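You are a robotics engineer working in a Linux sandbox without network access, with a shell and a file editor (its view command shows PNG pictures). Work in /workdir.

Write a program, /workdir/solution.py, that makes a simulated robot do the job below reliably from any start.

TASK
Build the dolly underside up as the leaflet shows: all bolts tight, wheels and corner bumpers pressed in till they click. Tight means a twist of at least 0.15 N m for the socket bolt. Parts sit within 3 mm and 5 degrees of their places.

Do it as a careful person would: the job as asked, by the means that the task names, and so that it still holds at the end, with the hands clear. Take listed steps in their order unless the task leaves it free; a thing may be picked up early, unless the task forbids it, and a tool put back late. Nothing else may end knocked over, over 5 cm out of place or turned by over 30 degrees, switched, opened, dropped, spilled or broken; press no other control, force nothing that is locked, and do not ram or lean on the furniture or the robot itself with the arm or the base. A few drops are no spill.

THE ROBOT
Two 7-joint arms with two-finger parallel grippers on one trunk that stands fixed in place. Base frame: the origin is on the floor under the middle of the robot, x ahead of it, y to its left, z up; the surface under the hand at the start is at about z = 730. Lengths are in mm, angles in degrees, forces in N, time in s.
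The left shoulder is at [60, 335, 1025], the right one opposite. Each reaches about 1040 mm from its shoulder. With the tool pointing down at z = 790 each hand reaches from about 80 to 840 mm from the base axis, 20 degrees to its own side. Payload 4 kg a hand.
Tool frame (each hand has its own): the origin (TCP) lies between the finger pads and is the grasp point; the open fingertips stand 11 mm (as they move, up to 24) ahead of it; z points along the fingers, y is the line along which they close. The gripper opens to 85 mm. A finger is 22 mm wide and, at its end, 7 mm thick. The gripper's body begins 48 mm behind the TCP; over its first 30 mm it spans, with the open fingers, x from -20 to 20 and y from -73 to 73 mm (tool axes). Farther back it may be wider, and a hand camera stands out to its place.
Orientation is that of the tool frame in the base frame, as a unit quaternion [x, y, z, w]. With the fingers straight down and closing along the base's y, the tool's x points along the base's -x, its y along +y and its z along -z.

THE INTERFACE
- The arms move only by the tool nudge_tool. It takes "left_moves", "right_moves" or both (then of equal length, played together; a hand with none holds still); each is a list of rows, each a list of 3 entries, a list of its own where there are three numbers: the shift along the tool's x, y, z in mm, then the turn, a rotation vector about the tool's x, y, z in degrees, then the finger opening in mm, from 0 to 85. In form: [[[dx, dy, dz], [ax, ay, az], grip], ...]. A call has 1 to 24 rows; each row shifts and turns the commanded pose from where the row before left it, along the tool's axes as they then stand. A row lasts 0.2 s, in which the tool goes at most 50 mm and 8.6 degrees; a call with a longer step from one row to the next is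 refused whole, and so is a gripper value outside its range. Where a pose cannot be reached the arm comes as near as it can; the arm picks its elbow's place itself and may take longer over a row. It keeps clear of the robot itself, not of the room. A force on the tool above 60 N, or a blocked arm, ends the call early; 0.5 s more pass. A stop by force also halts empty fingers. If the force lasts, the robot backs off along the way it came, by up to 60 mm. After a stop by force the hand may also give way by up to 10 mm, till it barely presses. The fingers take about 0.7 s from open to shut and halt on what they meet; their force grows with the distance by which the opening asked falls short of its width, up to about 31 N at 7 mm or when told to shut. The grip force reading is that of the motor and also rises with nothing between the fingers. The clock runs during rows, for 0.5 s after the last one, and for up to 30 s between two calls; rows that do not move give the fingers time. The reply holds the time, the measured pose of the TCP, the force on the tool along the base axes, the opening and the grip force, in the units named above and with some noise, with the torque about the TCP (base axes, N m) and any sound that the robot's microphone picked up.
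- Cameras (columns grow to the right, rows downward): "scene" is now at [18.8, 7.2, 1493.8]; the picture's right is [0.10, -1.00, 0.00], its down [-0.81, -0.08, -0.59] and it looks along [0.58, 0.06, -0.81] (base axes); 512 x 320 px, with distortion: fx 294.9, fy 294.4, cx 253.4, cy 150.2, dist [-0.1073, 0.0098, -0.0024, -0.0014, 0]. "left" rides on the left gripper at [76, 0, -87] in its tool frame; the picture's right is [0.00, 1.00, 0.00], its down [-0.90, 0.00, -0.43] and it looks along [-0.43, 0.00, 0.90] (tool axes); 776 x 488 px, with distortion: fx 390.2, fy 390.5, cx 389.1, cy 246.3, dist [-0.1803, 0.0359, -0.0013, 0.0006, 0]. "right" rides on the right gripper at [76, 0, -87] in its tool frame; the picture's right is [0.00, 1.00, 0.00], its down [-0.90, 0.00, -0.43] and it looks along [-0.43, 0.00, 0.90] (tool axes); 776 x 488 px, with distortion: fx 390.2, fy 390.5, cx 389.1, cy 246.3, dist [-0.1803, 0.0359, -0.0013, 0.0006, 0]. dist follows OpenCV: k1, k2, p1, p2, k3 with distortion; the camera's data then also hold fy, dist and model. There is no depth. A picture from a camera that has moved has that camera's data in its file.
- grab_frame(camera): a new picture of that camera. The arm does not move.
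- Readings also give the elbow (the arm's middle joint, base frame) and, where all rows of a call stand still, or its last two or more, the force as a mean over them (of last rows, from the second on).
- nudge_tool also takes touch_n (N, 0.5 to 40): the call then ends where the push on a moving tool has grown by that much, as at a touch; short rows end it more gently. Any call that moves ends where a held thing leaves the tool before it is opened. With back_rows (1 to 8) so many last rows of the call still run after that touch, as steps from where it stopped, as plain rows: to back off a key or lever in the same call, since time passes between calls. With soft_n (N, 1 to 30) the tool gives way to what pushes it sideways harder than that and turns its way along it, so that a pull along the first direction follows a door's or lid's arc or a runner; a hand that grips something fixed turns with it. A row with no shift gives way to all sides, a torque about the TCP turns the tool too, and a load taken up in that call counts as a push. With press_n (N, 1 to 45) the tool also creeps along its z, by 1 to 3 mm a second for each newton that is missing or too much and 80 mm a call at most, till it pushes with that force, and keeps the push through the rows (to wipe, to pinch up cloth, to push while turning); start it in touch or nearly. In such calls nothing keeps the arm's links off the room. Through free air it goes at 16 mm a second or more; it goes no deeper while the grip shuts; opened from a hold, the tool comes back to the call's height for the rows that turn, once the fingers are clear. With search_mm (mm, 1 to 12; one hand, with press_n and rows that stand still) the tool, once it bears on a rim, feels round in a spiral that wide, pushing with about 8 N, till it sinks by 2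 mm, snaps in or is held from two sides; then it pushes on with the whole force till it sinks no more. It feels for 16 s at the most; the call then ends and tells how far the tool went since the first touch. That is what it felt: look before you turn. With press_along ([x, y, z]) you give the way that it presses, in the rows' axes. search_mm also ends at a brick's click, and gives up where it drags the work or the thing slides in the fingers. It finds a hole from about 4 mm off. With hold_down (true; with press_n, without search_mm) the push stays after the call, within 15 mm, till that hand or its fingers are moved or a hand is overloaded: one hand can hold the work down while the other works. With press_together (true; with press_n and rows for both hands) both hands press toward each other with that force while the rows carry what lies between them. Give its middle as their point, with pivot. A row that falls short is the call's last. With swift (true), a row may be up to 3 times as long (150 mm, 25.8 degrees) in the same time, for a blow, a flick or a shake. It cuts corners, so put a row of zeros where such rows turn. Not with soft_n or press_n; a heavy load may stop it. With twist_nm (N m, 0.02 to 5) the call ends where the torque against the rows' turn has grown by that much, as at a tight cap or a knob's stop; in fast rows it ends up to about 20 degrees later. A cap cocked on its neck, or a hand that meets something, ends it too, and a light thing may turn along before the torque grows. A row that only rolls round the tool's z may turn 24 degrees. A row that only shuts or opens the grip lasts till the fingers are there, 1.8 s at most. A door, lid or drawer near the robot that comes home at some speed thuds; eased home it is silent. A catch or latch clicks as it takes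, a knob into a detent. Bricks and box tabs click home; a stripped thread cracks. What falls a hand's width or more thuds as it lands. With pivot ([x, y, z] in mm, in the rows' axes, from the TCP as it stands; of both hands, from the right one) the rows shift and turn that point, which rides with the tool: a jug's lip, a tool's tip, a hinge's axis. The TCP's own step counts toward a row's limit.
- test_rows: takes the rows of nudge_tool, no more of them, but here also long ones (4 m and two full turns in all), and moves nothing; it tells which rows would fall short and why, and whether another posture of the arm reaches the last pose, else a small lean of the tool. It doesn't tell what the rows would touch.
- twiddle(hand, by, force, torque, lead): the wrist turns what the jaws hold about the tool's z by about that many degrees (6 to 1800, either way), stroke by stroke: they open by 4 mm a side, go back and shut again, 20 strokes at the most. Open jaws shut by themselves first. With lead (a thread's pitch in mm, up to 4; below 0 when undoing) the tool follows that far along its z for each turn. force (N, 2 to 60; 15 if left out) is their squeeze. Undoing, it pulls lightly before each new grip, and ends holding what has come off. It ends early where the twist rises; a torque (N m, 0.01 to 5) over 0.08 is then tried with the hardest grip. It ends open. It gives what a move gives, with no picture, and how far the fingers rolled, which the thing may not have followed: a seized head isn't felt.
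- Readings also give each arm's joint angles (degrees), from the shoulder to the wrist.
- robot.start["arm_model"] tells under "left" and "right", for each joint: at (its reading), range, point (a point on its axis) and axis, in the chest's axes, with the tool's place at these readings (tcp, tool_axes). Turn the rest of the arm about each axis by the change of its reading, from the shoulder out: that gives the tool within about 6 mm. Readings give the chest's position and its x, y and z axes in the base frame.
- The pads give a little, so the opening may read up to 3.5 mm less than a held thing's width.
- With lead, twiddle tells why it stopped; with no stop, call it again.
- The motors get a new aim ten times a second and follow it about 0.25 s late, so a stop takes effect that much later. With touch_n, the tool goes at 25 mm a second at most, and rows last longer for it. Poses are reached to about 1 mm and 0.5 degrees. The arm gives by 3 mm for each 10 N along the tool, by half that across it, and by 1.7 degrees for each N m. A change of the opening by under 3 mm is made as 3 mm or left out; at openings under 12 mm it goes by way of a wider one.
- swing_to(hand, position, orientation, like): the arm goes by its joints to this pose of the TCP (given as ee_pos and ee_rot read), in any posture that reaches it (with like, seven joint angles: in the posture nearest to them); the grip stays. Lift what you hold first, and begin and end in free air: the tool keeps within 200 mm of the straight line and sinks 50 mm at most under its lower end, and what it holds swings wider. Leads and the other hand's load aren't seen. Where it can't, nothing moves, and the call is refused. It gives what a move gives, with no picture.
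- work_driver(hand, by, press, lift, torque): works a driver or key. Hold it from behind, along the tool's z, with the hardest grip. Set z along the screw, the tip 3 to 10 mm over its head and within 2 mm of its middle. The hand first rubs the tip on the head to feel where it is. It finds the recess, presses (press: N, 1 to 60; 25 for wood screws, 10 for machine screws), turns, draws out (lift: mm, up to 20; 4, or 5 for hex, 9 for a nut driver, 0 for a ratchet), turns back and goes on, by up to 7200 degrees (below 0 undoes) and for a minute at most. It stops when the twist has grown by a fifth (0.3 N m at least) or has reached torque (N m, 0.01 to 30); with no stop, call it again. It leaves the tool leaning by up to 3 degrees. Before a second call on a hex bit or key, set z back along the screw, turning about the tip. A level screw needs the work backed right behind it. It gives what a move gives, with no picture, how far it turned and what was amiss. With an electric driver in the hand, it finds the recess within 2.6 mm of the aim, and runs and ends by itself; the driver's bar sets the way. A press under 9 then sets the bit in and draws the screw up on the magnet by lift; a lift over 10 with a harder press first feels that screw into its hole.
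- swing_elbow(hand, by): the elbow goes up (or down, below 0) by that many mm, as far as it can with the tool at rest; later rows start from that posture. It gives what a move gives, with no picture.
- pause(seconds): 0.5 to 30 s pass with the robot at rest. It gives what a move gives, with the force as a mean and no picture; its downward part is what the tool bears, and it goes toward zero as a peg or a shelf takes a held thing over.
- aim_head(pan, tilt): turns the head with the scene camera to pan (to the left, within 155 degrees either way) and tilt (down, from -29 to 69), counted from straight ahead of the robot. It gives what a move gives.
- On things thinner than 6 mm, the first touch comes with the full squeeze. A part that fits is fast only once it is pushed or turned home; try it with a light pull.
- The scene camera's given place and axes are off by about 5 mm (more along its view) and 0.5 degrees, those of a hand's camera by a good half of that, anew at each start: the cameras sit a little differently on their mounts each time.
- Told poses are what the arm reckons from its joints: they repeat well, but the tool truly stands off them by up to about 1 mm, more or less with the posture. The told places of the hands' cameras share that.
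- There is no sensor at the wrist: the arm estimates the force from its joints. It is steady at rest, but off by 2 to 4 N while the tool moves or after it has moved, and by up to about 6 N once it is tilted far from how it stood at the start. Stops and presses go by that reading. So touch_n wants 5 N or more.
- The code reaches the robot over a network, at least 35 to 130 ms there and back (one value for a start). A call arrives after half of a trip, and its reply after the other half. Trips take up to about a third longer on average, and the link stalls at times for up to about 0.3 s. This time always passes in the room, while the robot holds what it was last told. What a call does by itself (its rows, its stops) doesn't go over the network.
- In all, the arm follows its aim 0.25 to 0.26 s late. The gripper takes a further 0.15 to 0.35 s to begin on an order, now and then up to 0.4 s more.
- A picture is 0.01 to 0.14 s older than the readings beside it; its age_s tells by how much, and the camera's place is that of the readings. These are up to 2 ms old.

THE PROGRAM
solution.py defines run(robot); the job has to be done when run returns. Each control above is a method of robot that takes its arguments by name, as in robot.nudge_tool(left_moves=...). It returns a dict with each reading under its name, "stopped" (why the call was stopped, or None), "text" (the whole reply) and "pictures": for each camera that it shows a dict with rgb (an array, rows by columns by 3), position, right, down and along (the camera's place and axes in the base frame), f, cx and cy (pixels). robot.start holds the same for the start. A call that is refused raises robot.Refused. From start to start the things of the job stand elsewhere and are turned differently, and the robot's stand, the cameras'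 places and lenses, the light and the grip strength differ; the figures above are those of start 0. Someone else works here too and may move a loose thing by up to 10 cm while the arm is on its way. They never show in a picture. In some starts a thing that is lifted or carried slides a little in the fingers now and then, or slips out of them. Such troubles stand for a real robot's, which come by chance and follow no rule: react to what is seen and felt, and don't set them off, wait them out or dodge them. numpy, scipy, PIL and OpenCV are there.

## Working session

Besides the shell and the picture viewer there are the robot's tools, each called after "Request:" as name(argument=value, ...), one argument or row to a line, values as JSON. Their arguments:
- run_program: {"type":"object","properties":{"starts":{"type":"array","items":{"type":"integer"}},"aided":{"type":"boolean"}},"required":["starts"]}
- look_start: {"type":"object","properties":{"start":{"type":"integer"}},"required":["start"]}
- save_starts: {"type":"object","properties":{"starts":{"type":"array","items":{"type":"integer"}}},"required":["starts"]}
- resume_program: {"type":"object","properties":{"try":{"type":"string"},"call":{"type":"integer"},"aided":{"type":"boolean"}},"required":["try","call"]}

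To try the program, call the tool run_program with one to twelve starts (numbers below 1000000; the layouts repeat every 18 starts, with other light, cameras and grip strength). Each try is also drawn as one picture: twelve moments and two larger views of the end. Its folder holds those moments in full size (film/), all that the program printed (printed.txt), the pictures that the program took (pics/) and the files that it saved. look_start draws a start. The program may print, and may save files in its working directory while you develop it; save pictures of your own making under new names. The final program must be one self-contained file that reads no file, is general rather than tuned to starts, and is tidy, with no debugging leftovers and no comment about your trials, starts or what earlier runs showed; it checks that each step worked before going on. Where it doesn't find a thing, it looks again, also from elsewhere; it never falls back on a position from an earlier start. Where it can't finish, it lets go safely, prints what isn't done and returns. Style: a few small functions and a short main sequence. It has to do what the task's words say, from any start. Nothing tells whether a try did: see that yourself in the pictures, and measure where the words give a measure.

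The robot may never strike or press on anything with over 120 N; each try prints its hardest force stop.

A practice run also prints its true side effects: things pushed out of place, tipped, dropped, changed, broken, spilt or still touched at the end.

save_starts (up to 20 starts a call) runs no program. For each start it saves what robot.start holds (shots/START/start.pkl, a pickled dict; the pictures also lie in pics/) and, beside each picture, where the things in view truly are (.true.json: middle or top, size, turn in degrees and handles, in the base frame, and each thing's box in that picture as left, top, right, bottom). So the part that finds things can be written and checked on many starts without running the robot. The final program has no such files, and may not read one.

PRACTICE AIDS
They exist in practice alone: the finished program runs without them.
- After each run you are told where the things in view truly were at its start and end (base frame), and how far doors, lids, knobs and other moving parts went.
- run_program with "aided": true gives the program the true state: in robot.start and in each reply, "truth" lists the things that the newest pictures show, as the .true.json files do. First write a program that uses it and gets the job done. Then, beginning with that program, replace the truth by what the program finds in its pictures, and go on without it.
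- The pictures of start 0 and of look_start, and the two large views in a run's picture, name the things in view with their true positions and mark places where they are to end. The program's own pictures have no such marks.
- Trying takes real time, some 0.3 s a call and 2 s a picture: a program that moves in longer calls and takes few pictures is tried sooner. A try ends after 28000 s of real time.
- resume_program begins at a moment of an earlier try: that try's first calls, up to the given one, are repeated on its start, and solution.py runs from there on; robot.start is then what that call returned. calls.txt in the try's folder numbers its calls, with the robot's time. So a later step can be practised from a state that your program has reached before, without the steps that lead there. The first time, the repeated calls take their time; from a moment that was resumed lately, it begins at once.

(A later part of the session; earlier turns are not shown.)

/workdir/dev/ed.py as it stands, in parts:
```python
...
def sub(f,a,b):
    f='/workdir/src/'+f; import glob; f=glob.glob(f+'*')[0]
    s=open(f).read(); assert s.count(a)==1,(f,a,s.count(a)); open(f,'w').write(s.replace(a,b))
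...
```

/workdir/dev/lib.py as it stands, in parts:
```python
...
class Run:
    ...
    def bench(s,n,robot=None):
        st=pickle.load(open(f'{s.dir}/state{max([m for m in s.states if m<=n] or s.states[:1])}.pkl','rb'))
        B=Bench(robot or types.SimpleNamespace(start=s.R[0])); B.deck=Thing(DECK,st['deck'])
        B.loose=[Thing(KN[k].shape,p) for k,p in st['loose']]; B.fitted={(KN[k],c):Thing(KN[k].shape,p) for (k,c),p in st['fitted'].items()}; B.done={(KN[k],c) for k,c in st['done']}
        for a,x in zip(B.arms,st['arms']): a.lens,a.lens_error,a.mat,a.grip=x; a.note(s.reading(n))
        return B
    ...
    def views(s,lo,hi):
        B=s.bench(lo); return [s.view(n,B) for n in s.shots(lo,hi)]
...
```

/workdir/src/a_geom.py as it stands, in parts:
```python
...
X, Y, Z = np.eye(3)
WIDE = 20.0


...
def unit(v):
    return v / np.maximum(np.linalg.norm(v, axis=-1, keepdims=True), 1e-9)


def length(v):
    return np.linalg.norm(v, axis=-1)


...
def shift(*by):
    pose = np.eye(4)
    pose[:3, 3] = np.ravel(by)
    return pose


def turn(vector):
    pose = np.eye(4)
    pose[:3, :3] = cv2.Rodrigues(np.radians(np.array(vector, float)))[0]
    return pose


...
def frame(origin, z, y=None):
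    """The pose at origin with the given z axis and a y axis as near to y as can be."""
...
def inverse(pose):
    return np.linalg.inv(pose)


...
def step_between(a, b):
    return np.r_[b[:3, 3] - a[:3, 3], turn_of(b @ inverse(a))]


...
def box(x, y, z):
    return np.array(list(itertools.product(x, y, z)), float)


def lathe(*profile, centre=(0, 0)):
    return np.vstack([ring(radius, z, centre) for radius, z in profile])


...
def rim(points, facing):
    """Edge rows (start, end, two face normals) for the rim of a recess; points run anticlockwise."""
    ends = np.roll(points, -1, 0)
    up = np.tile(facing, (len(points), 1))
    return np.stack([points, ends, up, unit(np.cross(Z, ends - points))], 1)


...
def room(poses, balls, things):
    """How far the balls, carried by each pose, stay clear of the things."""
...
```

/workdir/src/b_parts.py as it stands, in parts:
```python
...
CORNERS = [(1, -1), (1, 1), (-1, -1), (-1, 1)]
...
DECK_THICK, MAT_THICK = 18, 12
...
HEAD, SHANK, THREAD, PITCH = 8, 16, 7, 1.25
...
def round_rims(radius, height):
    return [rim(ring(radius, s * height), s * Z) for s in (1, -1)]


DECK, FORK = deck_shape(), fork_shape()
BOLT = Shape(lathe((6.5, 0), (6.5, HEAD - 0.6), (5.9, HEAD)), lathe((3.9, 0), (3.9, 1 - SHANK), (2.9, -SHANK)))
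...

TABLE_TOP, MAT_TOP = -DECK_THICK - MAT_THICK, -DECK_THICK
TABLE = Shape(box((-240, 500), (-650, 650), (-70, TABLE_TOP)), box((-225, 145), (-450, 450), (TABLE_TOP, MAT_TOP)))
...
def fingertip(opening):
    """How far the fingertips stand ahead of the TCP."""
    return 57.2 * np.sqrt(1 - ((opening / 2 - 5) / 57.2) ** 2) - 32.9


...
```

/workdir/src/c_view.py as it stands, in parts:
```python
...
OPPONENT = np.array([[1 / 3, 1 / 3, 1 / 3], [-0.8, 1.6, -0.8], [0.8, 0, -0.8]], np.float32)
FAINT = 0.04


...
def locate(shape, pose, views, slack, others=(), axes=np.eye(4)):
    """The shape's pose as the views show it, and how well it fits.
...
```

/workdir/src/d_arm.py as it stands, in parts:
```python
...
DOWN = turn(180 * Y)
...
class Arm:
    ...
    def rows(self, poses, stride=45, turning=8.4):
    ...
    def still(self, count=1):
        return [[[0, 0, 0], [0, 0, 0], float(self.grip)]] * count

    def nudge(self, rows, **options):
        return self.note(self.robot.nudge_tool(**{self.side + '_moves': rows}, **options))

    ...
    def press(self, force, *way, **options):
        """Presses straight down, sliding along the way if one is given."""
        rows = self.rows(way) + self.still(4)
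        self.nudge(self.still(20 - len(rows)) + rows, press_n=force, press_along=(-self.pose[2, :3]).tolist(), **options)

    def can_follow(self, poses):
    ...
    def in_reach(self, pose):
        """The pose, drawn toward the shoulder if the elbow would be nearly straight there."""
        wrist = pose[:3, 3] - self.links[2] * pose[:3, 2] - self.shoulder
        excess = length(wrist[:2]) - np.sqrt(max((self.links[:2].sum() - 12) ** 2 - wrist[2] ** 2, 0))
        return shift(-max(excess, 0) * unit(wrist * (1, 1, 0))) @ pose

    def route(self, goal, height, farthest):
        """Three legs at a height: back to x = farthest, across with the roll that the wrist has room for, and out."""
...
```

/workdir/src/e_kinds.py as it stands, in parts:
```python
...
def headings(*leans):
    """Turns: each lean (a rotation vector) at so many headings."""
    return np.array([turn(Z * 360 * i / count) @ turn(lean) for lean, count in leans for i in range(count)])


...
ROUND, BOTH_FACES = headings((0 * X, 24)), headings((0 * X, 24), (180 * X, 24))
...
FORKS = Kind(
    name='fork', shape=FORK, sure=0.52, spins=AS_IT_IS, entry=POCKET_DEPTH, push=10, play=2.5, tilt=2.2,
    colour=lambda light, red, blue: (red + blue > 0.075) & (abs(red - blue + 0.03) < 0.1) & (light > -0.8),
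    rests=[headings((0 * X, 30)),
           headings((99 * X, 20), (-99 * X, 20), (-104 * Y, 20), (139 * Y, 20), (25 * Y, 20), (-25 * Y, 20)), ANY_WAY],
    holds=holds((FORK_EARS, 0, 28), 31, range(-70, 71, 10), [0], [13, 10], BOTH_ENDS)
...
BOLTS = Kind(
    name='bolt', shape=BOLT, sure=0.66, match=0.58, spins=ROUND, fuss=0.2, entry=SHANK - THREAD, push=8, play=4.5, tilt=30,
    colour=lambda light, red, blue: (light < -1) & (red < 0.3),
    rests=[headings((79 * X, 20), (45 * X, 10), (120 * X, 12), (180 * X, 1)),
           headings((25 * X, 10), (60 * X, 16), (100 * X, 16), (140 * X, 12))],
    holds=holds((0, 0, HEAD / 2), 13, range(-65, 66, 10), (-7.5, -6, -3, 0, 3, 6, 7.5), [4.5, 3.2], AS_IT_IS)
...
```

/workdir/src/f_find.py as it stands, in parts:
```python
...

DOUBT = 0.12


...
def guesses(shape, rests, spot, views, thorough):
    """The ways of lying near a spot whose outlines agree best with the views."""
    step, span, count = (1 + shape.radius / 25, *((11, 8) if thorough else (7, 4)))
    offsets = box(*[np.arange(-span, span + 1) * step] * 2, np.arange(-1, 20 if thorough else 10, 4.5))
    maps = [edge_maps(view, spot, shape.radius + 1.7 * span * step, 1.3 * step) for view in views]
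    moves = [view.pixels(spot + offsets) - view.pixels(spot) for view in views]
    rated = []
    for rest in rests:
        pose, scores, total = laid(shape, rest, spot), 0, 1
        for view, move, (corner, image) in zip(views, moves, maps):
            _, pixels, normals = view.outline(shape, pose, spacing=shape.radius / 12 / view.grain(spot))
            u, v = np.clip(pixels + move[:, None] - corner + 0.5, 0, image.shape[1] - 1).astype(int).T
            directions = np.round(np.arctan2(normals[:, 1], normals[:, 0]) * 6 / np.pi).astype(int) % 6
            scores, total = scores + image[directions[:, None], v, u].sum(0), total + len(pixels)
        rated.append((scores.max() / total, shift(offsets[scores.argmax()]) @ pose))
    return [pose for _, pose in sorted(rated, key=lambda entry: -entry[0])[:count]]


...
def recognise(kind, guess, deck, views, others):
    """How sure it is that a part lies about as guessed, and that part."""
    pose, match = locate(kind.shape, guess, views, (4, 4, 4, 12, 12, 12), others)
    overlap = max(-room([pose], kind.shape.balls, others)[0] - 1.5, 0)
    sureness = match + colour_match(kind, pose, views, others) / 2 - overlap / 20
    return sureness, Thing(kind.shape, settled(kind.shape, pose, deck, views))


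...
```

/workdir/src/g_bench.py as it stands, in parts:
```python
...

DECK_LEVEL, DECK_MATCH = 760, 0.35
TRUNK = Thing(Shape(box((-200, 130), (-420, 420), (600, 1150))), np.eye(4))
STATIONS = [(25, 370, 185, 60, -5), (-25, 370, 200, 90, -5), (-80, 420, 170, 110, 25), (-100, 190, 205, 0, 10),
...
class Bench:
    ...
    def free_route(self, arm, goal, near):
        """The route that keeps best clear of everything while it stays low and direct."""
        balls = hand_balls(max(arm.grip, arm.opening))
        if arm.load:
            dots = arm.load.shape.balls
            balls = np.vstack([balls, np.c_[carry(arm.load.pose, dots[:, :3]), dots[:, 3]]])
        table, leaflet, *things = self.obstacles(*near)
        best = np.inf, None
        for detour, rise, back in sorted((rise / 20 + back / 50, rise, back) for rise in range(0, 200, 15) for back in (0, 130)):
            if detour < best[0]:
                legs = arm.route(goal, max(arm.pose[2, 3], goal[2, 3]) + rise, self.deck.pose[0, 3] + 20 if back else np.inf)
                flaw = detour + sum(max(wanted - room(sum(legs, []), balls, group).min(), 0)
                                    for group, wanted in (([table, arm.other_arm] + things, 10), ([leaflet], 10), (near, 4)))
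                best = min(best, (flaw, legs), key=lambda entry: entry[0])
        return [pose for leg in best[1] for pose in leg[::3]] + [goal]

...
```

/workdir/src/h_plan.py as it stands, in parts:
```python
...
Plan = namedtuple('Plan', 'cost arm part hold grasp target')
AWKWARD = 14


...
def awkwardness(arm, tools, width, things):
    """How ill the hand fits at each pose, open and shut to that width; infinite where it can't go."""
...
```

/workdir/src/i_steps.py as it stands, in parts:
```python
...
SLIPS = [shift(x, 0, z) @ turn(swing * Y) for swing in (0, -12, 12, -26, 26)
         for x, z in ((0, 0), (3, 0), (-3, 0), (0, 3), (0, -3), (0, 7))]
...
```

```bash
cd /workdir; cat src/i_steps.py; cat dev/mk.sh; cat dev/wrap.py
```

```text
# ---------------------------------------------------------------- handling the parts

TWISTS = (0.25, 0.25, 0.25, 0.2, 0.2, 0.2, 0.17, 0.17)
SNAP, ATTEMPTS = 38, 8
SLIPS = [shift(x, 0, z) @ turn(swing * Y) for swing in (0, -12, 12, -26, 26)
         for x, z in ((0, 0), (3, 0), (-3, 0), (0, 3), (0, -3), (0, 7))]


def view_point(bench, spot):
    """An arm, and a tool pose that points at a spot from above."""
    arm, tool = overhead(bench, spot + 100 * Z, 40, bench.obstacles(), 0)
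    return arm, raised(tool, -95)


def look_over(bench, arm, tool, width, backs=((45, 70), (0, 45))):
    """Pictures of what lies ahead of a tool pose, one from each (side, back) offset.

    Where the hand can't stand there, it goes higher up, or is set upright and turned.
    """
    views, arm.grip = [], opening_for(width)
    for side, back in backs:
        poses, detours = [], []
        for aim in [tool, *frame(tool[:3, 3], -Z, tool[:3, 1]) @ ROUND[::3]]:
            for y, up in itertools.product((side, -side), (0, 20, 50, 90)):
                poses.append(arm.in_reach(raised(aim @ shift(-10, y, -min(back / -aim[2, 2], back + 50)), up)))
                detours.append(up / 25 + length(step_between(tool, aim)) / 6)
        costs = awkwardness(arm, np.array(poses), width, bench.obstacles()) + detours
        if np.isfinite(costs.min()):
            bench.travel(arm, poses[costs.argmin()])
            views.append(bench.look(arm))
    return views


def examine(bench, kind, part, arm, tool, width):
    """Looks at a loose part from close by, and corrects where it is known to lie."""
    views, deck = look_over(bench, arm, tool, width), bench.deck.pose
    others, spot = bench.screens(part.middle, part), carry(inverse(deck), part.middle)
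    found = [identify(kind, carry(deck, (*spot[:2], ground_level(spot))), deck, views, others)]
    if views:
        found.append(recognise(kind, part.pose, deck, views, others))
    sureness, seen = surest(found)
    if sureness < kind.sure:
        raise Trouble(f'the {kind.name} is not where it was')
    part.pose = seen.pose


def choose(bench, kind, seats):
    """A plan for the handiest part of a kind; parts that have fallen onto the deck go first."""
    parts = [part for part in bench.loose if part.shape is kind.shape]
    parts = [part for part in parts if ground_level(carry(inverse(bench.deck.pose), part.middle)) == 0] or parts
    plan = cheapest(plan_carry(bench, bench.arms, kind, part, seats) for part in parts)
    if not plan or plan.cost > AWKWARD:
        plan = cheapest(plan_any(bench, kind, part, seats) for part in parts)
    for part in parts:
        if not plan:
            examine(bench, kind, part, *view_point(bench, part.middle), 40)
            plan = plan_any(bench, kind, part, seats)
    if not plan:
        raise Trouble(f'no {kind.name} can be got at')
    return plan


def pick(bench, plan):
    arm = plan.arm
    arm.grip = opening_for(plan.hold.width)
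    bench.travel(arm, lifted(plan.grasp, 40), plan.part)
    if arm.feel(lifted(plan.grasp, 10)) > 4 or arm.feel(plan.grasp) > 3:
        raise Trouble('the fingers met something on the way down')
    miss = (inverse(arm.pose) @ plan.grasp)[:3, 3] * (1, 0, 1)
    arm.set_grip(plan.hold.width - 4 if plan.part.shape is BUMPER else 0)
    if not arm.holds_something():
        raise Trouble('the fingers closed on nothing')
    bench.loose.remove(plan.part)
    arm.load = Thing(plan.part.shape, shift(miss) @ plan.hold.pose)
    if arm.feel(raised(arm.pose, 20), 20) > 6 or not arm.holds_something():
        raise Trouble('the part did not come up')


def let_go(arm):
    arm.set_grip(min(opening_for(arm.opening + 1), 85))
    arm.load = None
    arm.follow(lifted(arm.pose, 40))


def lay_down(bench, arm, target):
    release = target @ inverse(arm.load.pose)
    bench.travel(arm, raised(release, 30))
    arm.feel(release, 8)
    bench.loose.append(Thing(arm.load.shape, arm.pose @ arm.load.pose))
    let_go(arm)


def fetch(bench, kind, corner):
    """Gets a part of that kind into a hand, held so that it can be put into its seat."""
    seats = spun(kind, bench.seat(kind, corner))
    for _ in range(6):
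        draft = choose(bench, kind, seats)
        bench.last_grasp = draft.grasp
        examine(bench, kind, draft.part, draft.arm, draft.grasp, draft.hold.width)
        plan = plan_carry(bench, [draft.arm], kind, draft.part, spun(kind, draft.target), 4)
        if plan and plan.cost < draft.cost + 8:
            pick(bench, plan)
            if length(plan.target[:3, 3] - seats[0, :3, 3]) < 1:
                return plan
            lay_down(bench, plan.arm, plan.target)
            examine(bench, kind, bench.loose[-1], *view_point(bench, plan.target[:3, 3]), 40)
    raise Trouble(f'no {kind.name} could be picked up')


def see_load(arm, kind, view):
    """Corrects where the part is known to sit in the hand: it may have slid or swung between the pads."""
    squash = np.diag([0.98, (arm.opening + 35) / 72, 0.98, 1]) if kind is BUMPERS else np.eye(4)
    pads, expected = arm.pose @ shift((fingertip(arm.opening) - 4) * Z), arm.pose @ arm.load.pose @ squash
    fits = [locate(kind.shape, pads @ slip @ inverse(pads) @ expected, [view], (2.5, 0.5, 2.5, 1.5, 8, 1.5), axes=arm.pose)
            for slip in SLIPS]
    held, match = max(fits, key=lambda entry: entry[1] - length(step_between(expected, entry[0]) / (80, 80, 80, 250, 250, 250)))
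    if match < kind.match:
        raise Trouble(f'the {kind.name} is not seen in the hand')
    arm.load.pose = inverse(arm.pose) @ held @ inverse(squash)


def take_aim(bench, plan, kind, corner):
    """From a look just above the seat, the tool pose that puts the part into it."""
    arm, deck, target = plan.arm, bench.deck.pose, plan.target
    for _ in range(4):
        bench.travel(arm, raised(target @ inverse(arm.load.pose), kind.entry + 12))
        view = bench.look(arm)
        if abs(arm.opening - plan.hold.width) > 3.5 or not arm.holds_something():
            raise Trouble(f'the {kind.name} is not held as it should be')
        if kind is BOLTS and locate(FORK, bench.seat(FORKS, corner), [view], (2, 2, 2, 3, 3, 3))[1] < 0.25:
            raise Trouble('the fork has left its pocket')
        see_load(arm, kind, view)
        others = [Thing(thing.shape, thing.pose, 0) for thing in bench.screens(target[:3, 3])]
        others.append(Thing(kind.shape, arm.pose @ arm.load.pose))
        seen, match = locate(DECK, deck, [view], (1.5, 1.5, 0.5, 0.2, 0.2, 0.3), others)
        if match < DECK_MATCH:
            raise Trouble('the deck is not where it was')
        release = seen @ inverse(deck) @ target @ inverse(arm.load.pose)
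        if arm.at(raised(release, kind.entry + 12)):
            return release
        target = handiest(bench, arm, spun(kind, target))
        if target is None:
            break
    raise Trouble(f'the {kind.name} has shifted too far in the hand')


def put_in(bench, plan, kind, corner):
    """Lowers the part into its seat, feeling round for it if need be."""
    arm = plan.arm
    for _ in range(2):
        release = take_aim(bench, plan, kind, corner)
        arm.follow(raised(release, kind.entry + 8))
        arm.feel(raised(release, kind.entry + 2))
        for options in ({}, {'search_mm': 3}, {'search_mm': 5}):
            arm.press(kind.push, **options)
            if kind is FORKS:
                arm.press(kind.push, *[shift(point) @ arm.pose for point in ring(2.5, 0, corners=12)], arm.pose)
            miss = step_between(release, arm.pose)
            if length(miss[:2]) > 7.5 or not arm.holds_something():
                break
            if miss[2] < kind.play:
                bench.fitted[kind, corner] = Thing(kind.shape, bench.seat(kind, corner))
                return let_go(arm)
        arm.follow(raised(arm.pose, 15))
    raise Trouble(f'the {kind.name} does not go in')


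def press_on(bench, part, force):
    """Presses on a part with shut fingers, and tells how far above its place it then stands."""
    top = np.r_[part.middle[:2], carry(part.pose, part.shape.corners)[:, 2].max()]
    arm, tool = overhead(bench, top, 0, bench.obstacles(part), 0.3)
    arm.grip = 0
    bench.travel(arm, raised(tool, 25))
    arm.feel(raised(tool, 5))
    arm.press(force)
    proud = arm.pose[2, 3] - tool[2, 3]
    arm.follow(raised(tool, 25))
    return proud


def tighten(bench, corner):
    """Turns a bolt that stands in its hole till its head is down and takes the full twist."""
    bolt = bench.fitted[BOLTS, corner]
    plate = bench.seat(BOLTS, corner)[:3, 3] - THREAD * Z
    arm, tool = overhead(bench, plate + 3 * Z, 13, bench.obstacles(bolt), 3)
    for twist in TWISTS:
        seen = bench.seated(BOLTS, corner, look_over(bench, arm, tool, 13, [(40, 45), (0, 25)]))
        if seen is None:
            raise Trouble('the bolt is not in its hole')
        head, foot = carry(seen, [HEAD / 2 * Z, -THREAD * Z])
        grip = shift(*(head - plate)[:2], np.clip(seen[2, 3] - plate[2], 0, 4) - 1.4) @ tool
        bench.travel(arm, raised(grip, 20), bolt)
        if arm.feel(raised(grip, 8)) > 4 or arm.feel(grip) > 3:
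            raise Trouble('the fingers do not get round the bolt')
        if angle(seen[:3, 2], Z) > 10:
            arm.set_grip(0)
            arm.feel(shift(*(foot - head)[:2], 0) @ grip)
        reply = arm.note(bench.robot.twiddle(hand=arm.side, by=1800, force=20, torque=twist, lead=PITCH))
        arm.grip = opening_for(13)
        arm.follow(raised(arm.pose, 25))
        if 'torque' in (reply['stopped'] or ''):
            bolt.pose = raised(bench.seat(BOLTS, corner), -THREAD)
            if press_on(bench, bolt, 8) < 2:
                return
    raise Trouble('the bolt does not get tight')


def click_home(bench, kind, corner, clicks):
    """Presses a part till it is heard to click, or stands at its place under the hardest push."""
    for force in (SNAP, 45):
        if bench.clicks() > clicks:
            return
        proud = press_on(bench, bench.fitted[kind, corner], force)
    if bench.clicks() == clicks and abs(proud) > 2.5:
        raise Trouble(f'the {kind.name} does not click home')


def install(bench, kind, corner):
    """Brings one part to its seat, makes it fast, and checks it."""
    clicks = bench.clicks()
    if (kind, corner) not in bench.fitted:
        plan = fetch(bench, kind, corner)
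        clicks = bench.clicks()
        put_in(bench, plan, kind, corner)
        if kind is not BOLTS and bench.clicks() == clicks:
            views = look_over(bench, plan.arm, raised(plan.arm.pose, -40), plan.hold.width, [(0, 45), (45, 70)])
            if bench.seated(kind, corner, views) is None:
                raise Trouble(f'the {kind.name} is not in its seat')
    if kind is BOLTS:
        tighten(bench, corner)
    elif kind is not FORKS:
        click_home(bench, kind, corner, clicks)
    bench.done.add((kind, corner))
    bench.bad_grasps = []


def set_aside(bench, arm):
    """Lays what the hand holds on the mat: the usual way up, or else as it hangs."""
    kind = next(kind for kind in KINDS if kind.shape is arm.load.shape)
    part = Thing(kind.shape, arm.pose @ arm.load.pose)
    as_it_hangs = resting_places(bench, part, part.attitude)
    for places in (resting_places(bench, part, kind.rests[0][0]), as_it_hangs):
        place = handiest(bench, arm, all_spun(kind, places))
        if place is not None:
            return lay_down(bench, arm, place)
    lay_down(bench, arm, as_it_hangs[0])


def free_hands(bench):
    """Lays down whatever a hand still holds, and takes both hands away."""
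    for arm in bench.arms:
        if arm.load:
            arm.feel(raised(arm.pose, 45), 20)
        if arm.load and arm.holds_something():
            set_aside(bench, arm)
        elif not arm.at(arm.parking):
            let_go(arm)
    for arm in bench.arms:
        bench.park(arm)


def recover(bench, step, jitter):
    """After a failed step: empties the hands, and finds out anew what lies where."""
    bench.bad_grasps.append(bench.last_grasp)
    free_hands(bench)
    views = bench.survey(jitter)
    bench.follow_deck(views)
    unbolted = [(FORKS, corner) for corner in CORNERS if (FORKS, corner) in bench.done and (BOLTS, corner) not in bench.fitted]
    for kind, corner in [step] + unbolted:
        seat = bench.seat(kind, corner)
        if bench.seated(kind, corner, look_over(bench, *view_point(bench, seat[:3, 3]), 40)) is None:
            bench.fitted.pop((kind, corner), None)
            bench.done.discard((kind, corner))
        else:
            bench.fitted[kind, corner] = Thing(kind.shape, seat)
    bench.take_stock(views)


def build(bench):
    """Works through the leaflet's steps; after a failure it takes stock and tries again."""
    failures, shaken = [], False
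    while bench.to_do() and failures.count(bench.to_do()[0]) < ATTEMPTS:
        step = bench.to_do()[0]
        try:
            if shaken:
                recover(bench, step, 25 * (len(failures) % 3 - 1))
            install(bench, *bench.to_do()[0])
            shaken = False
        except (Trouble, bench.robot.Refused) as trouble:
            print(f'{name_of(step)}: {trouble}')
            failures.append(step)
            shaken = True


def name_of(step):
    return f'{step[0].name} at corner {step[1]}'


def run(robot):
    bench = Bench(robot)
    try:
        bench.set_up()
        build(bench)
        free_hands(bench)
    except (Trouble, robot.Refused) as trouble:
        print('Stopped:', trouble)
    print('Not done: ' + ', '.join(map(name_of, bench.to_do())) if bench.to_do() else 'The dolly is built.')
#!/bin/bash
cd /workdir; cat src/*.py dev/wrap.py $@ > solution.py; python -c "import solution"


# ======== development wrapper
import pickle, time, os, traceback, types
np.set_printoptions(precision=1, suppress=True, linewidth=200)
_L = types.SimpleNamespace(f=None, n=0, clock=0, depth=0, bench=None, rec=None)
def log(*a):
    print(f'[{_L.n} {_L.clock:.0f}]' + ' ' * _L.depth, *a, file=_L.f, flush=True)
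def _p(T): return f'{T[:3,3]}'
class Spy:
    def __init__(s, robot): s.r, s.start, s.Refused = robot, robot.start, robot.Refused
    def __getattr__(s, name):
        def call(**k):
            _L.n += 1
            try: d = getattr(s.r, name)(**k)
            except s.Refused as e:
                log('REFUSED', name, e)
                if _L.rec: pickle.dump((name, k, str(e)), _L.rec); _L.rec.flush()
                raise
            if _L.rec:
                c = dict(d); c['pictures'] = {a: {x: y for x, y in b.items() if x != 'rgb'} for a, b in d.get('pictures', {}).items()}
                pickle.dump((name, k, c), _L.rec); _L.rec.flush()
            _L.clock = d.get('clock', _L.clock)
            side = k.get('hand') or ('left' if 'left_moves' in k else 'right')
            skip = ('clock', 'left_', 'right_', 'left joints', 'right joints', 'chest', 'head pan')
            extra = ' | '.join(l for l in d['text'].split('\n') if l and not l.startswith(skip)).replace('the commanded pose now lies on the row\'s line, as far along as the tool got', '')
            if name == 'test_rows':
                if 'fall short' in d['text']: log('test_rows', d['text'][:200].replace('\n', ' '))
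            elif name != 'grab_frame' and (extra or name != 'nudge_tool' or 'press_n' in k):
                log(name, side, {a: b for a, b in k.items() if a in ('press_n', 'search_mm', 'touch_n', 'by')}, d[side + '_ee_pos'], 'F', d[side + '_wrist_force'], 'w', d[side + '_grip_width'], extra)
            return d
        return call
def _nm(x):
    if isinstance(x, Kind): return x.name
    if isinstance(x, Arm): return x.side
    if isinstance(x, Plan): return f'Plan({x.arm.side} {x.cost:.1f} at {x.part.middle} tilt {angle(x.grasp[:3,2],-Z):.0f}>{angle((x.target@inverse(x.hold.pose))[:3,2],-Z):.0f} w{x.hold.width} hold {x.hold.pose[:3,3]} to {_p(x.target)})'
    if isinstance(x, Thing): return f'{x.middle}/{angle(x.pose[:3,2],Z):.0f}'
    if isinstance(x, np.ndarray): return _p(x) if x.shape == (4, 4) else ''
    if isinstance(x, (float, np.floating)): return f'{x:.2f}'
    if isinstance(x, tuple): return '(' + ','.join(map(_nm, x)) + ')'
    return str(x) if isinstance(x, (int, bool, str, type(None), np.bool_)) else ''
def _trace(owner, name, enter=True):
    f = owner[name] if isinstance(owner, dict) else getattr(owner, name)
    def g(*a, **k):
        if name == 'install': _dump(a[0])
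        if enter: log('>', name, *filter(None, map(_nm, a)))
        _L.depth += 1
        try: r = f(*a, **k)
        except Trouble as t:
            if not getattr(t, 'told', 0): log('TROUBLE', t); t.told = 1
            raise
        finally: _L.depth -= 1
        if name == 'examine': log('<', name, _nm(a[2]))
        elif name == 'take_stock': log('stock', ' '.join(next(k.name[:2] for k in KINDS if k.shape is p.shape) + _nm(p) for p in a[0].loose))
        elif name == 'pick': log('<', name, 'w', a[1].arm.opening, 'miss', a[1].arm.load.pose[:3,3] - a[1].hold.pose[:3,3])
        elif name == 'seated':
            m, p = max(_L.fits, key=lambda e: e[0]); log('< seated', a[1].name, r is not None, len(a[3]), f'{m:.2f}', step_between(a[0].seat(a[1], a[2]), p), ' '.join(f'{m:.2f}' for m, _ in _L.fits)); _L.fits = []
        elif name == 'calibrate': log('<', name, _nm(r), step_between(np.eye(4), a[0].lens_error))
        elif r is not None or not enter: log('<', name, _nm(r))
        return r
    if isinstance(owner, dict): owner[name] = g
    else: setattr(owner, name, g)
for _n in 'install examine pick lay_down put_in tighten click_home recover press_on take_aim'.split():
    if _n in globals(): _trace(globals(), _n)
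for _n in 'choose calibrate identify'.split(): _trace(globals(), _n, False)
for _n in 'take_stock seated'.split(): _trace(Bench, _n, False)
_locate = locate
def locate(shape, pose, views, slack, others=(), axes=np.eye(4)):
    p, m = _locate(shape, pose, views, slack, others, axes)
    if slack[0] == 2: _L.fits = getattr(_L, 'fits', []) + [(m, p)]
    if slack[0] == 2.5: _L.held = getattr(_L, 'held', []) + [m]
    if slack[0] == 1.5: log('locate', {FORK: 'fork', BOLT: 'bolt', WHEEL: 'wheel', BUMPER: 'bumper', DECK: 'deck'}[shape], f'{m:.2f}', step_between(inverse(axes) @ pose @ shift(shape.middle), inverse(axes) @ p @ shift(shape.middle)))
    return p, m
_see = see_load
def see_load(arm, kind, view):
    before, _L.held = arm.load.pose @ shift(kind.shape.middle), []
    try: _see(arm, kind, view)
    finally: log('held', kind.name, f'{_L.held[0]:.2f} {max(_L.held):.2f}', step_between(before, arm.load.pose @ shift(kind.shape.middle)))
def _dump(b):
    _L.bench = b; nm = lambda t: next(k.name for k in KINDS if k.shape is t.shape)
    if _L.rec: pickle.dump(dict(deck=b.deck.pose, loose=[(nm(t), t.pose) for t in b.loose], fitted={(k.name, c): t.pose for (k, c), t in b.fitted.items()},
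        done={(k.name, c) for k, c in b.done}, arms=[(a.lens, a.lens_error, a.mat, a.grip) for a in b.arms], start=b.robot.start if _L.n < 90 else None), open(f'state{_L.n}.pkl', 'wb'))
_run = run
def run(robot):
    _L.f = open('log.txt', 'w'); _L.rec = open('rec.pkl', 'wb'); pickle.dump(robot.start, _L.rec)
    t = time.time()
    try: _run(Spy(robot))
    except Exception: traceback.print_exc(file=_L.f); _L.f.flush(); print(traceback.format_exc()[-600:])
    print(f'clock {_L.clock:.0f} calls {_L.n} cpu {time.process_time():.0f} real {time.time()-t:.0f}')
```

```bash
cd /workdir; cat src/*.py > /tmp/s.py; awk 'length>120{print FILENAME":"FNR": "length}' src/*.py | wc -l; awk 'length>120{print FILENAME":"FNR": "$0}' src/*.py; python -m pyflakes /tmp/s.py 2>&1 | head; cat dev/ed.py
python - <<'E'
import re,collections
s=open('/tmp/s.py').read()
names=set(re.findall(r'^\s*def (\w+)',s,re.M))|set(re.findall(r'\b([A-Z][A-Z_]+)\b',s))
for n in sorted(names):
    c=len(re.findall(r'\b'+n+r'\b',s))
    if c<2: print(n,c)
E
```

```text
20
src/a_geom.py:187:         near[near] = np.maximum(corners.min(0) - centres[near], centres[near] - corners.max(0)).max(1) < radii[near] + WIDE
src/b_parts.py:33:         rims.append(rim(np.array([[x + 22.8 * a, y + 41.8 * b, 0] for a, b in ((1, 1), (-1, 1), (-1, -1), (1, -1))]), Z))
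src/b_parts.py:47: WHEEL = Shape(lathe((23, -10), (25, -8.2), (25, 8.2), (23, 10)), lathe((3.8, -16.3), (3.8, 16.3)), rims=round_rims(17, 10))
src/c_view.py:133:             support = surenesses * np.exp(-0.5 * ((places - (rates @ change)[:, None]) / (share * widths[:, None])) ** 2)
src/d_arm.py:119:         self.nudge(self.still(20 - len(rows)) + rows, press_n=force, press_along=(-self.pose[2, :3]).tolist(), **options)
src/e_kinds.py:14:     """Poses of a part in the tool frame, with the tool leaning and a point of the part offset and so deep on the pads."""
src/e_kinds.py:55: ANY_WAY = headings(*[(lean * unit(way), 18) for lean, count in ((18, 6), (36, 10), (60, 12), (85, 14), (110, 12), (135, 10), (160, 5))
src/e_kinds.py:71:     name='bolt', shape=BOLT, sure=0.66, match=0.58, spins=ROUND, fuss=0.2, entry=SHANK - THREAD, push=8, play=4.5, tilt=30,
src/f_find.py:121:         found += [recognise(kind, guess, deck, views, others) for guess in guesses(kind.shape, rests, spot, views[:3], thorough)]
src/g_bench.py:100:         for detour, rise, back in sorted((rise / 20 + back / 50, rise, back) for rise in range(0, 200, 15) for back in (0, 130)):
src/g_bench.py:102:                 legs = arm.route(goal, max(arm.pose[2, 3], goal[2, 3]) + rise, self.deck.pose[0, 3] + 20 if back else np.inf)
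src/g_bench.py:104:                                     for group, wanted in (([table, arm.other_arm] + things, 10), ([leaflet], 10), (near, 4)))
src/g_bench.py:137:             goal = self.deck.pose @ shift(x - jitter, (y + jitter) * arm.sign, z) @ turn(heading * arm.sign * Z) @ DOWN @ turn(lean * Y)
src/g_bench.py:187:                 pose, match = locate(DECK, pose, views, (slack, slack, 0.02, 0.02, 0.02, slack / 3), self.fitted.values())
src/h_plan.py:54:         costs[widths == width] += awkwardness(arm, tools[widths == width].reshape(-1, 4, 4), width, things).reshape(-1, len(poses))
src/h_plan.py:134:         outward = [turn(lean * unit(np.cross(point - arm.shoulder, Z))) @ roll for lean, roll in zip(leans, itertools.cycle(ROUND))]
src/h_plan.py:137:         costs = awkwardness(arm, tools, opening, things) + fuss * leans + length((tools - arm.pose)[:, :3, :3].reshape(-1, 9)) / 5
src/i_steps.py:116:     fits = [locate(kind.shape, pads @ slip @ inverse(pads) @ expected, [view], (2.5, 0.5, 2.5, 1.5, 8, 1.5), axes=arm.pose)
src/i_steps.py:118:     held, match = max(fits, key=lambda entry: entry[1] - length(step_between(expected, entry[0]) / (80, 80, 80, 250, 250, 250)))
src/i_steps.py:270:     unbolted = [(FORKS, corner) for corner in CORNERS if (FORKS, corner) in bench.done and (BOLTS, corner) not in bench.fitted]
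python3.13: No module named pyflakes
import re
def sub(f,a,b):
    f='/workdir/src/'+f; import glob; f=glob.glob(f+'*')[0]
    s=open(f).read(); assert s.count(a)==1,(f,a,s.count(a)); open(f,'w').write(s.replace(a,b))
def redef(f,name,new):
    """replace a top-level function or a method"""
    import glob; f=glob.glob('/workdir/src/'+f+'*')[0]; s=open(f).read()
    m=re.search(r'^( *)def '+name+r'\(',s,re.M); assert m,name
    ind=len(m[1]); e=re.search(r'\n+(?= {0,%d}\S)|\n*\Z'%ind,s[m.end():])
    open(f,'w').write(s[:m.start()]+new.strip('\n')+s[m.end()+e.start():])
BORDER_REPLICATE 1
INTER_CUBIC 1
TM_CCORR 1
```

```bash
cd /workdir; python - <<'E'
exec(open('dev/ed.py').read())
sub('a',"""        near[near] = np.maximum(corners.min(0) - centres[near], centres[near] - corners.max(0)).max(1) < radii[near] + WIDE
""","""        outside = np.maximum(corners.min(0) - centres[near], centres[near] - corners.max(0)).max(1)
        near[near] = outside < radii[near] + WIDE
""")
sub('a',"WIDE = 20.0\n","WIDE = 20.0  # gaps wider than this are all alike\n")
sub('b',"""        rims.append(rim(np.array([[x + 22.8 * a, y + 41.8 * b, 0] for a, b in ((1, 1), (-1, 1), (-1, -1), (1, -1))]), Z))
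""","""        rims.append(rim(box((x - 22.8, x + 22.8), (y - 41.8, y + 41.8), [0])[[3, 1, 0, 2]], Z))
""")
sub('b',"""lathe((3.8, -16.3), (3.8, 16.3)), rims=round_rims(17, 10))""","""lathe((3.8, -16.3), (3.8, 16.3)),
              rims=round_rims(17, 10))""")
sub('b',"""TABLE_TOP, MAT_TOP = -DECK_THICK""","""# The table with its mat, the deck's nest, the racks and tool stand, and the leaflet, all in the deck's frame.
TABLE_TOP, MAT_TOP = -DECK_THICK""")
sub('c',"FAINT = 0.04\n","FAINT = 0.04  # the relative change of colour at an edge that is just seen\n")
sub('c',"""            support = surenesses * np.exp(-0.5 * ((places - (rates @ change)[:, None]) / (share * widths[:, None])) ** 2)
""","""            misses = (places - (rates @ change)[:, None]) / (share * widths[:, None])
            support = surenesses * np.exp(-0.5 * misses ** 2)
""")
sub('d',"""        rows = self.rows(way) + self.still(4)
        self.nudge(self.still(20 - len(rows)) + rows, press_n=force, press_along=(-self.pose[2, :3]).tolist(), **options)
""","""        rows, down = self.rows(way) + self.still(4), (-self.pose[2, :3]).tolist()
        self.nudge(self.still(20 - len(rows)) + rows, press_n=force, press_along=down, **options)
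""")
sub('e','''"""Poses of a part in the tool frame, with the tool leaning and a point of the part offset and so deep on the pads."""''',
 '''"""Poses of a part in the tool frame: the tool leans, and a point of the part lies offset and so deep on the pads."""''') 
sub('e','''"""Poses of a part in the tool frame: the tool leans, and a point of the part lies offset and so deep on the pads."""''',
 '''"""Poses of a part in the tool frame: the tool leans, and a point of the part is offset and deep on the pads."""''') 
sub('e',"""ANY_WAY = headings(*[(lean * unit(way), 18) for lean, count in ((18, 6), (36, 10), (60, 12), (85, 14), (110, 12), (135, 10), (160, 5))
""","""ANY_WAY = headings(*[(lean * unit(way), 18)
                     for lean, count in ((18, 6), (36, 10), (60, 12), (85, 14), (110, 12), (135, 10), (160, 5))
""")
sub('e',"""    name='bolt', shape=BOLT, sure=0.66, match=0.58, spins=ROUND, fuss=0.2, entry=SHANK - THREAD, push=8, play=4.5, tilt=30,
""","""    name='bolt', shape=BOLT, sure=0.66, match=0.58, spins=ROUND, fuss=0.2,
    entry=SHANK - THREAD, push=8, play=4.5, tilt=30,
""")
sub('f',"DOUBT = 0.12\n","DOUBT = 0.12  # a finding that is no surer than this above its kind's least is checked\n")
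sub('f',"""    step, span, count = (1 + shape.radius / 25, *((11, 8) if thorough else (7, 4)))
    offsets = box(*[np.arange(-span, span + 1) * step] * 2, np.arange(-1, 20 if thorough else 10, 4.5))
""","""    span, height, count = (11, 20, 8) if thorough else (7, 10, 4)
    step = 1 + shape.radius / 25
    offsets = box(*[np.arange(-span, span + 1) * step] * 2, np.arange(-1, height, 4.5))
""")
sub('f',"""        found += [recognise(kind, guess, deck, views, others) for guess in guesses(kind.shape, rests, spot, views[:3], thorough)]
""","""        for guess in guesses(kind.shape, rests, spot, views[:3], thorough):
            found.append(recognise(kind, guess, deck, views, others))
""")
sub('g',"""        best = np.inf, None
        for detour, rise, back in sorted((rise / 20 + back / 50, rise, back) for rise in range(0, 200, 15) for back in (0, 130)):
            if detour < best[0]:
                legs = arm.route(goal, max(arm.pose[2, 3], goal[2, 3]) + rise, self.deck.pose[0, 3] + 20 if back else np.inf)
                flaw = detour + sum(max(wanted - room(sum(legs, []), balls, group).min(), 0)
                                    for group, wanted in (([table, arm.other_arm] + things, 10), ([leaflet], 10), (near, 4)))
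""","""        margins = ([table, arm.other_arm] + things, 10), ([leaflet], 10), (near, 4)
        detours = sorted((rise / 20 + back / 50, rise, back) for rise in range(0, 200, 15) for back in (0, 130))
        best, height = (np.inf, None), max(arm.pose[2, 3], goal[2, 3])
        for detour, rise, back in detours:
            if detour < best[0]:
                legs = arm.route(goal, height + rise, self.deck.pose[0, 3] + 20 if back else np.inf)
                poses = sum(legs, [])
                flaw = detour + sum(max(margin - room(poses, balls, group).min(), 0) for group, margin in margins)
""")
sub('g',"""            goal = self.deck.pose @ shift(x - jitter, (y + jitter) * arm.sign, z) @ turn(heading * arm.sign * Z) @ DOWN @ turn(lean * Y)
            goal = arm.in_reach(goal)
""","""            place = self.deck.pose @ shift(x - jitter, (y + jitter) * arm.sign, z)
            goal = arm.in_reach(place @ turn(heading * arm.sign * Z) @ DOWN @ turn(lean * Y))
""")
sub('g',"""                pose, match = locate(DECK, pose, views, (slack, slack, 0.02, 0.02, 0.02, slack / 3), self.fitted.values())
""","""                slacks = slack, slack, 0.02, 0.02, 0.02, slack / 3
                pose, match = locate(DECK, pose, views, slacks, self.fitted.values())
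""")
sub('g',"DECK_LEVEL, DECK_MATCH = 760, 0.35\n","DECK_LEVEL = 760  # the height of the deck's upper face\nDECK_MATCH = 0.35  # the least fit that counts as seeing the deck\n")
sub('h',"AWKWARD = 14\n","AWKWARD = 14  # a plan that costs more is weighed against roundabout ones\n")
sub('h',"""        costs[widths == width] += awkwardness(arm, tools[widths == width].reshape(-1, 4, 4), width, things).reshape(-1, len(poses))
""","""        alike = widths == width
        costs[alike] += awkwardness(arm, tools[alike].reshape(-1, 4, 4), width, things).reshape(-1, len(poses))
""")
sub('h',"""        outward = [turn(lean * unit(np.cross(point - arm.shoulder, Z))) @ roll for lean, roll in zip(leans, itertools.cycle(ROUND))]
        tools = shift(point) @ outward @ DOWN @ shift(-fingertip(opening) * Z)
        tools[:, 2, 3] += 11 * np.sin(np.radians(leans))
        costs = awkwardness(arm, tools, opening, things) + fuss * leans + length((tools - arm.pose)[:, :3, :3].reshape(-1, 9)) / 5
""","""        outward = unit(np.cross(point - arm.shoulder, Z))
        turns = [turn(lean * outward) @ roll for lean, roll in zip(leans, itertools.cycle(ROUND))]
        tools = shift(point) @ turns @ DOWN @ shift(-fingertip(opening) * Z)
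        tools[:, 2, 3] += 11 * np.sin(np.radians(leans))
        turning = length((tools - arm.pose)[:, :3, :3].reshape(-1, 9))
        costs = awkwardness(arm, tools, opening, things) + fuss * leans + turning / 5
""")
sub('i',"""    fits = [locate(kind.shape, pads @ slip @ inverse(pads) @ expected, [view], (2.5, 0.5, 2.5, 1.5, 8, 1.5), axes=arm.pose)
            for slip in SLIPS]
    held, match = max(fits, key=lambda entry: entry[1] - length(step_between(expected, entry[0]) / (80, 80, 80, 250, 250, 250)))
""","""    slack, rarity = (2.5, 0.5, 2.5, 1.5, 8, 1.5), np.repeat((80, 250), 3)
    fits = [locate(kind.shape, pads @ slip @ inverse(pads) @ expected, [view], slack, axes=arm.pose) for slip in SLIPS]
    held, match = max(fits, key=lambda entry: entry[1] - length(step_between(expected, entry[0]) / rarity))
""")
sub('i',"""    unbolted = [(FORKS, corner) for corner in CORNERS if (FORKS, corner) in bench.done and (BOLTS, corner) not in bench.fitted]
""","""    unbolted = [(FORKS, corner) for corner in CORNERS
                if (FORKS, corner) in bench.done and (BOLTS, corner) not in bench.fitted]
""")
sub('i',"""TWISTS = (0.25, 0.25, 0.25, 0.2, 0.2, 0.2, 0.17, 0.17)
SNAP, ATTEMPTS = 38, 8
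""","""TWISTS = (0.25, 0.25, 0.25, 0.2, 0.2, 0.2, 0.17, 0.17)  # N m asked of a bolt, try by try
SNAPS = (38, 45)  # N with which a wheel or bumper is pressed home, try by try
ATTEMPTS = 8
""")
sub('i',"for force in (SNAP, 45):","for force in SNAPS:")
E
awk 'length>120{print FILENAME":"FNR": "$0}' src/*.py; cat src/*.py > /tmp/new.py; cat bak/s7/*.py > /tmp/old.py; cd /tmp; python - <<'E'
import new, old, numpy as np
print(np.allclose(new.DECK.edges, old.DECK.edges), np.allclose(new.ANY_WAY, old.ANY_WAY))
E
```

```text
True True
```

```bash
cd /workdir; cp -r src bak/s8; dev/mk.sh; ls runs | tail -3
```

```text
025_start6
025_start7
025_start8
```

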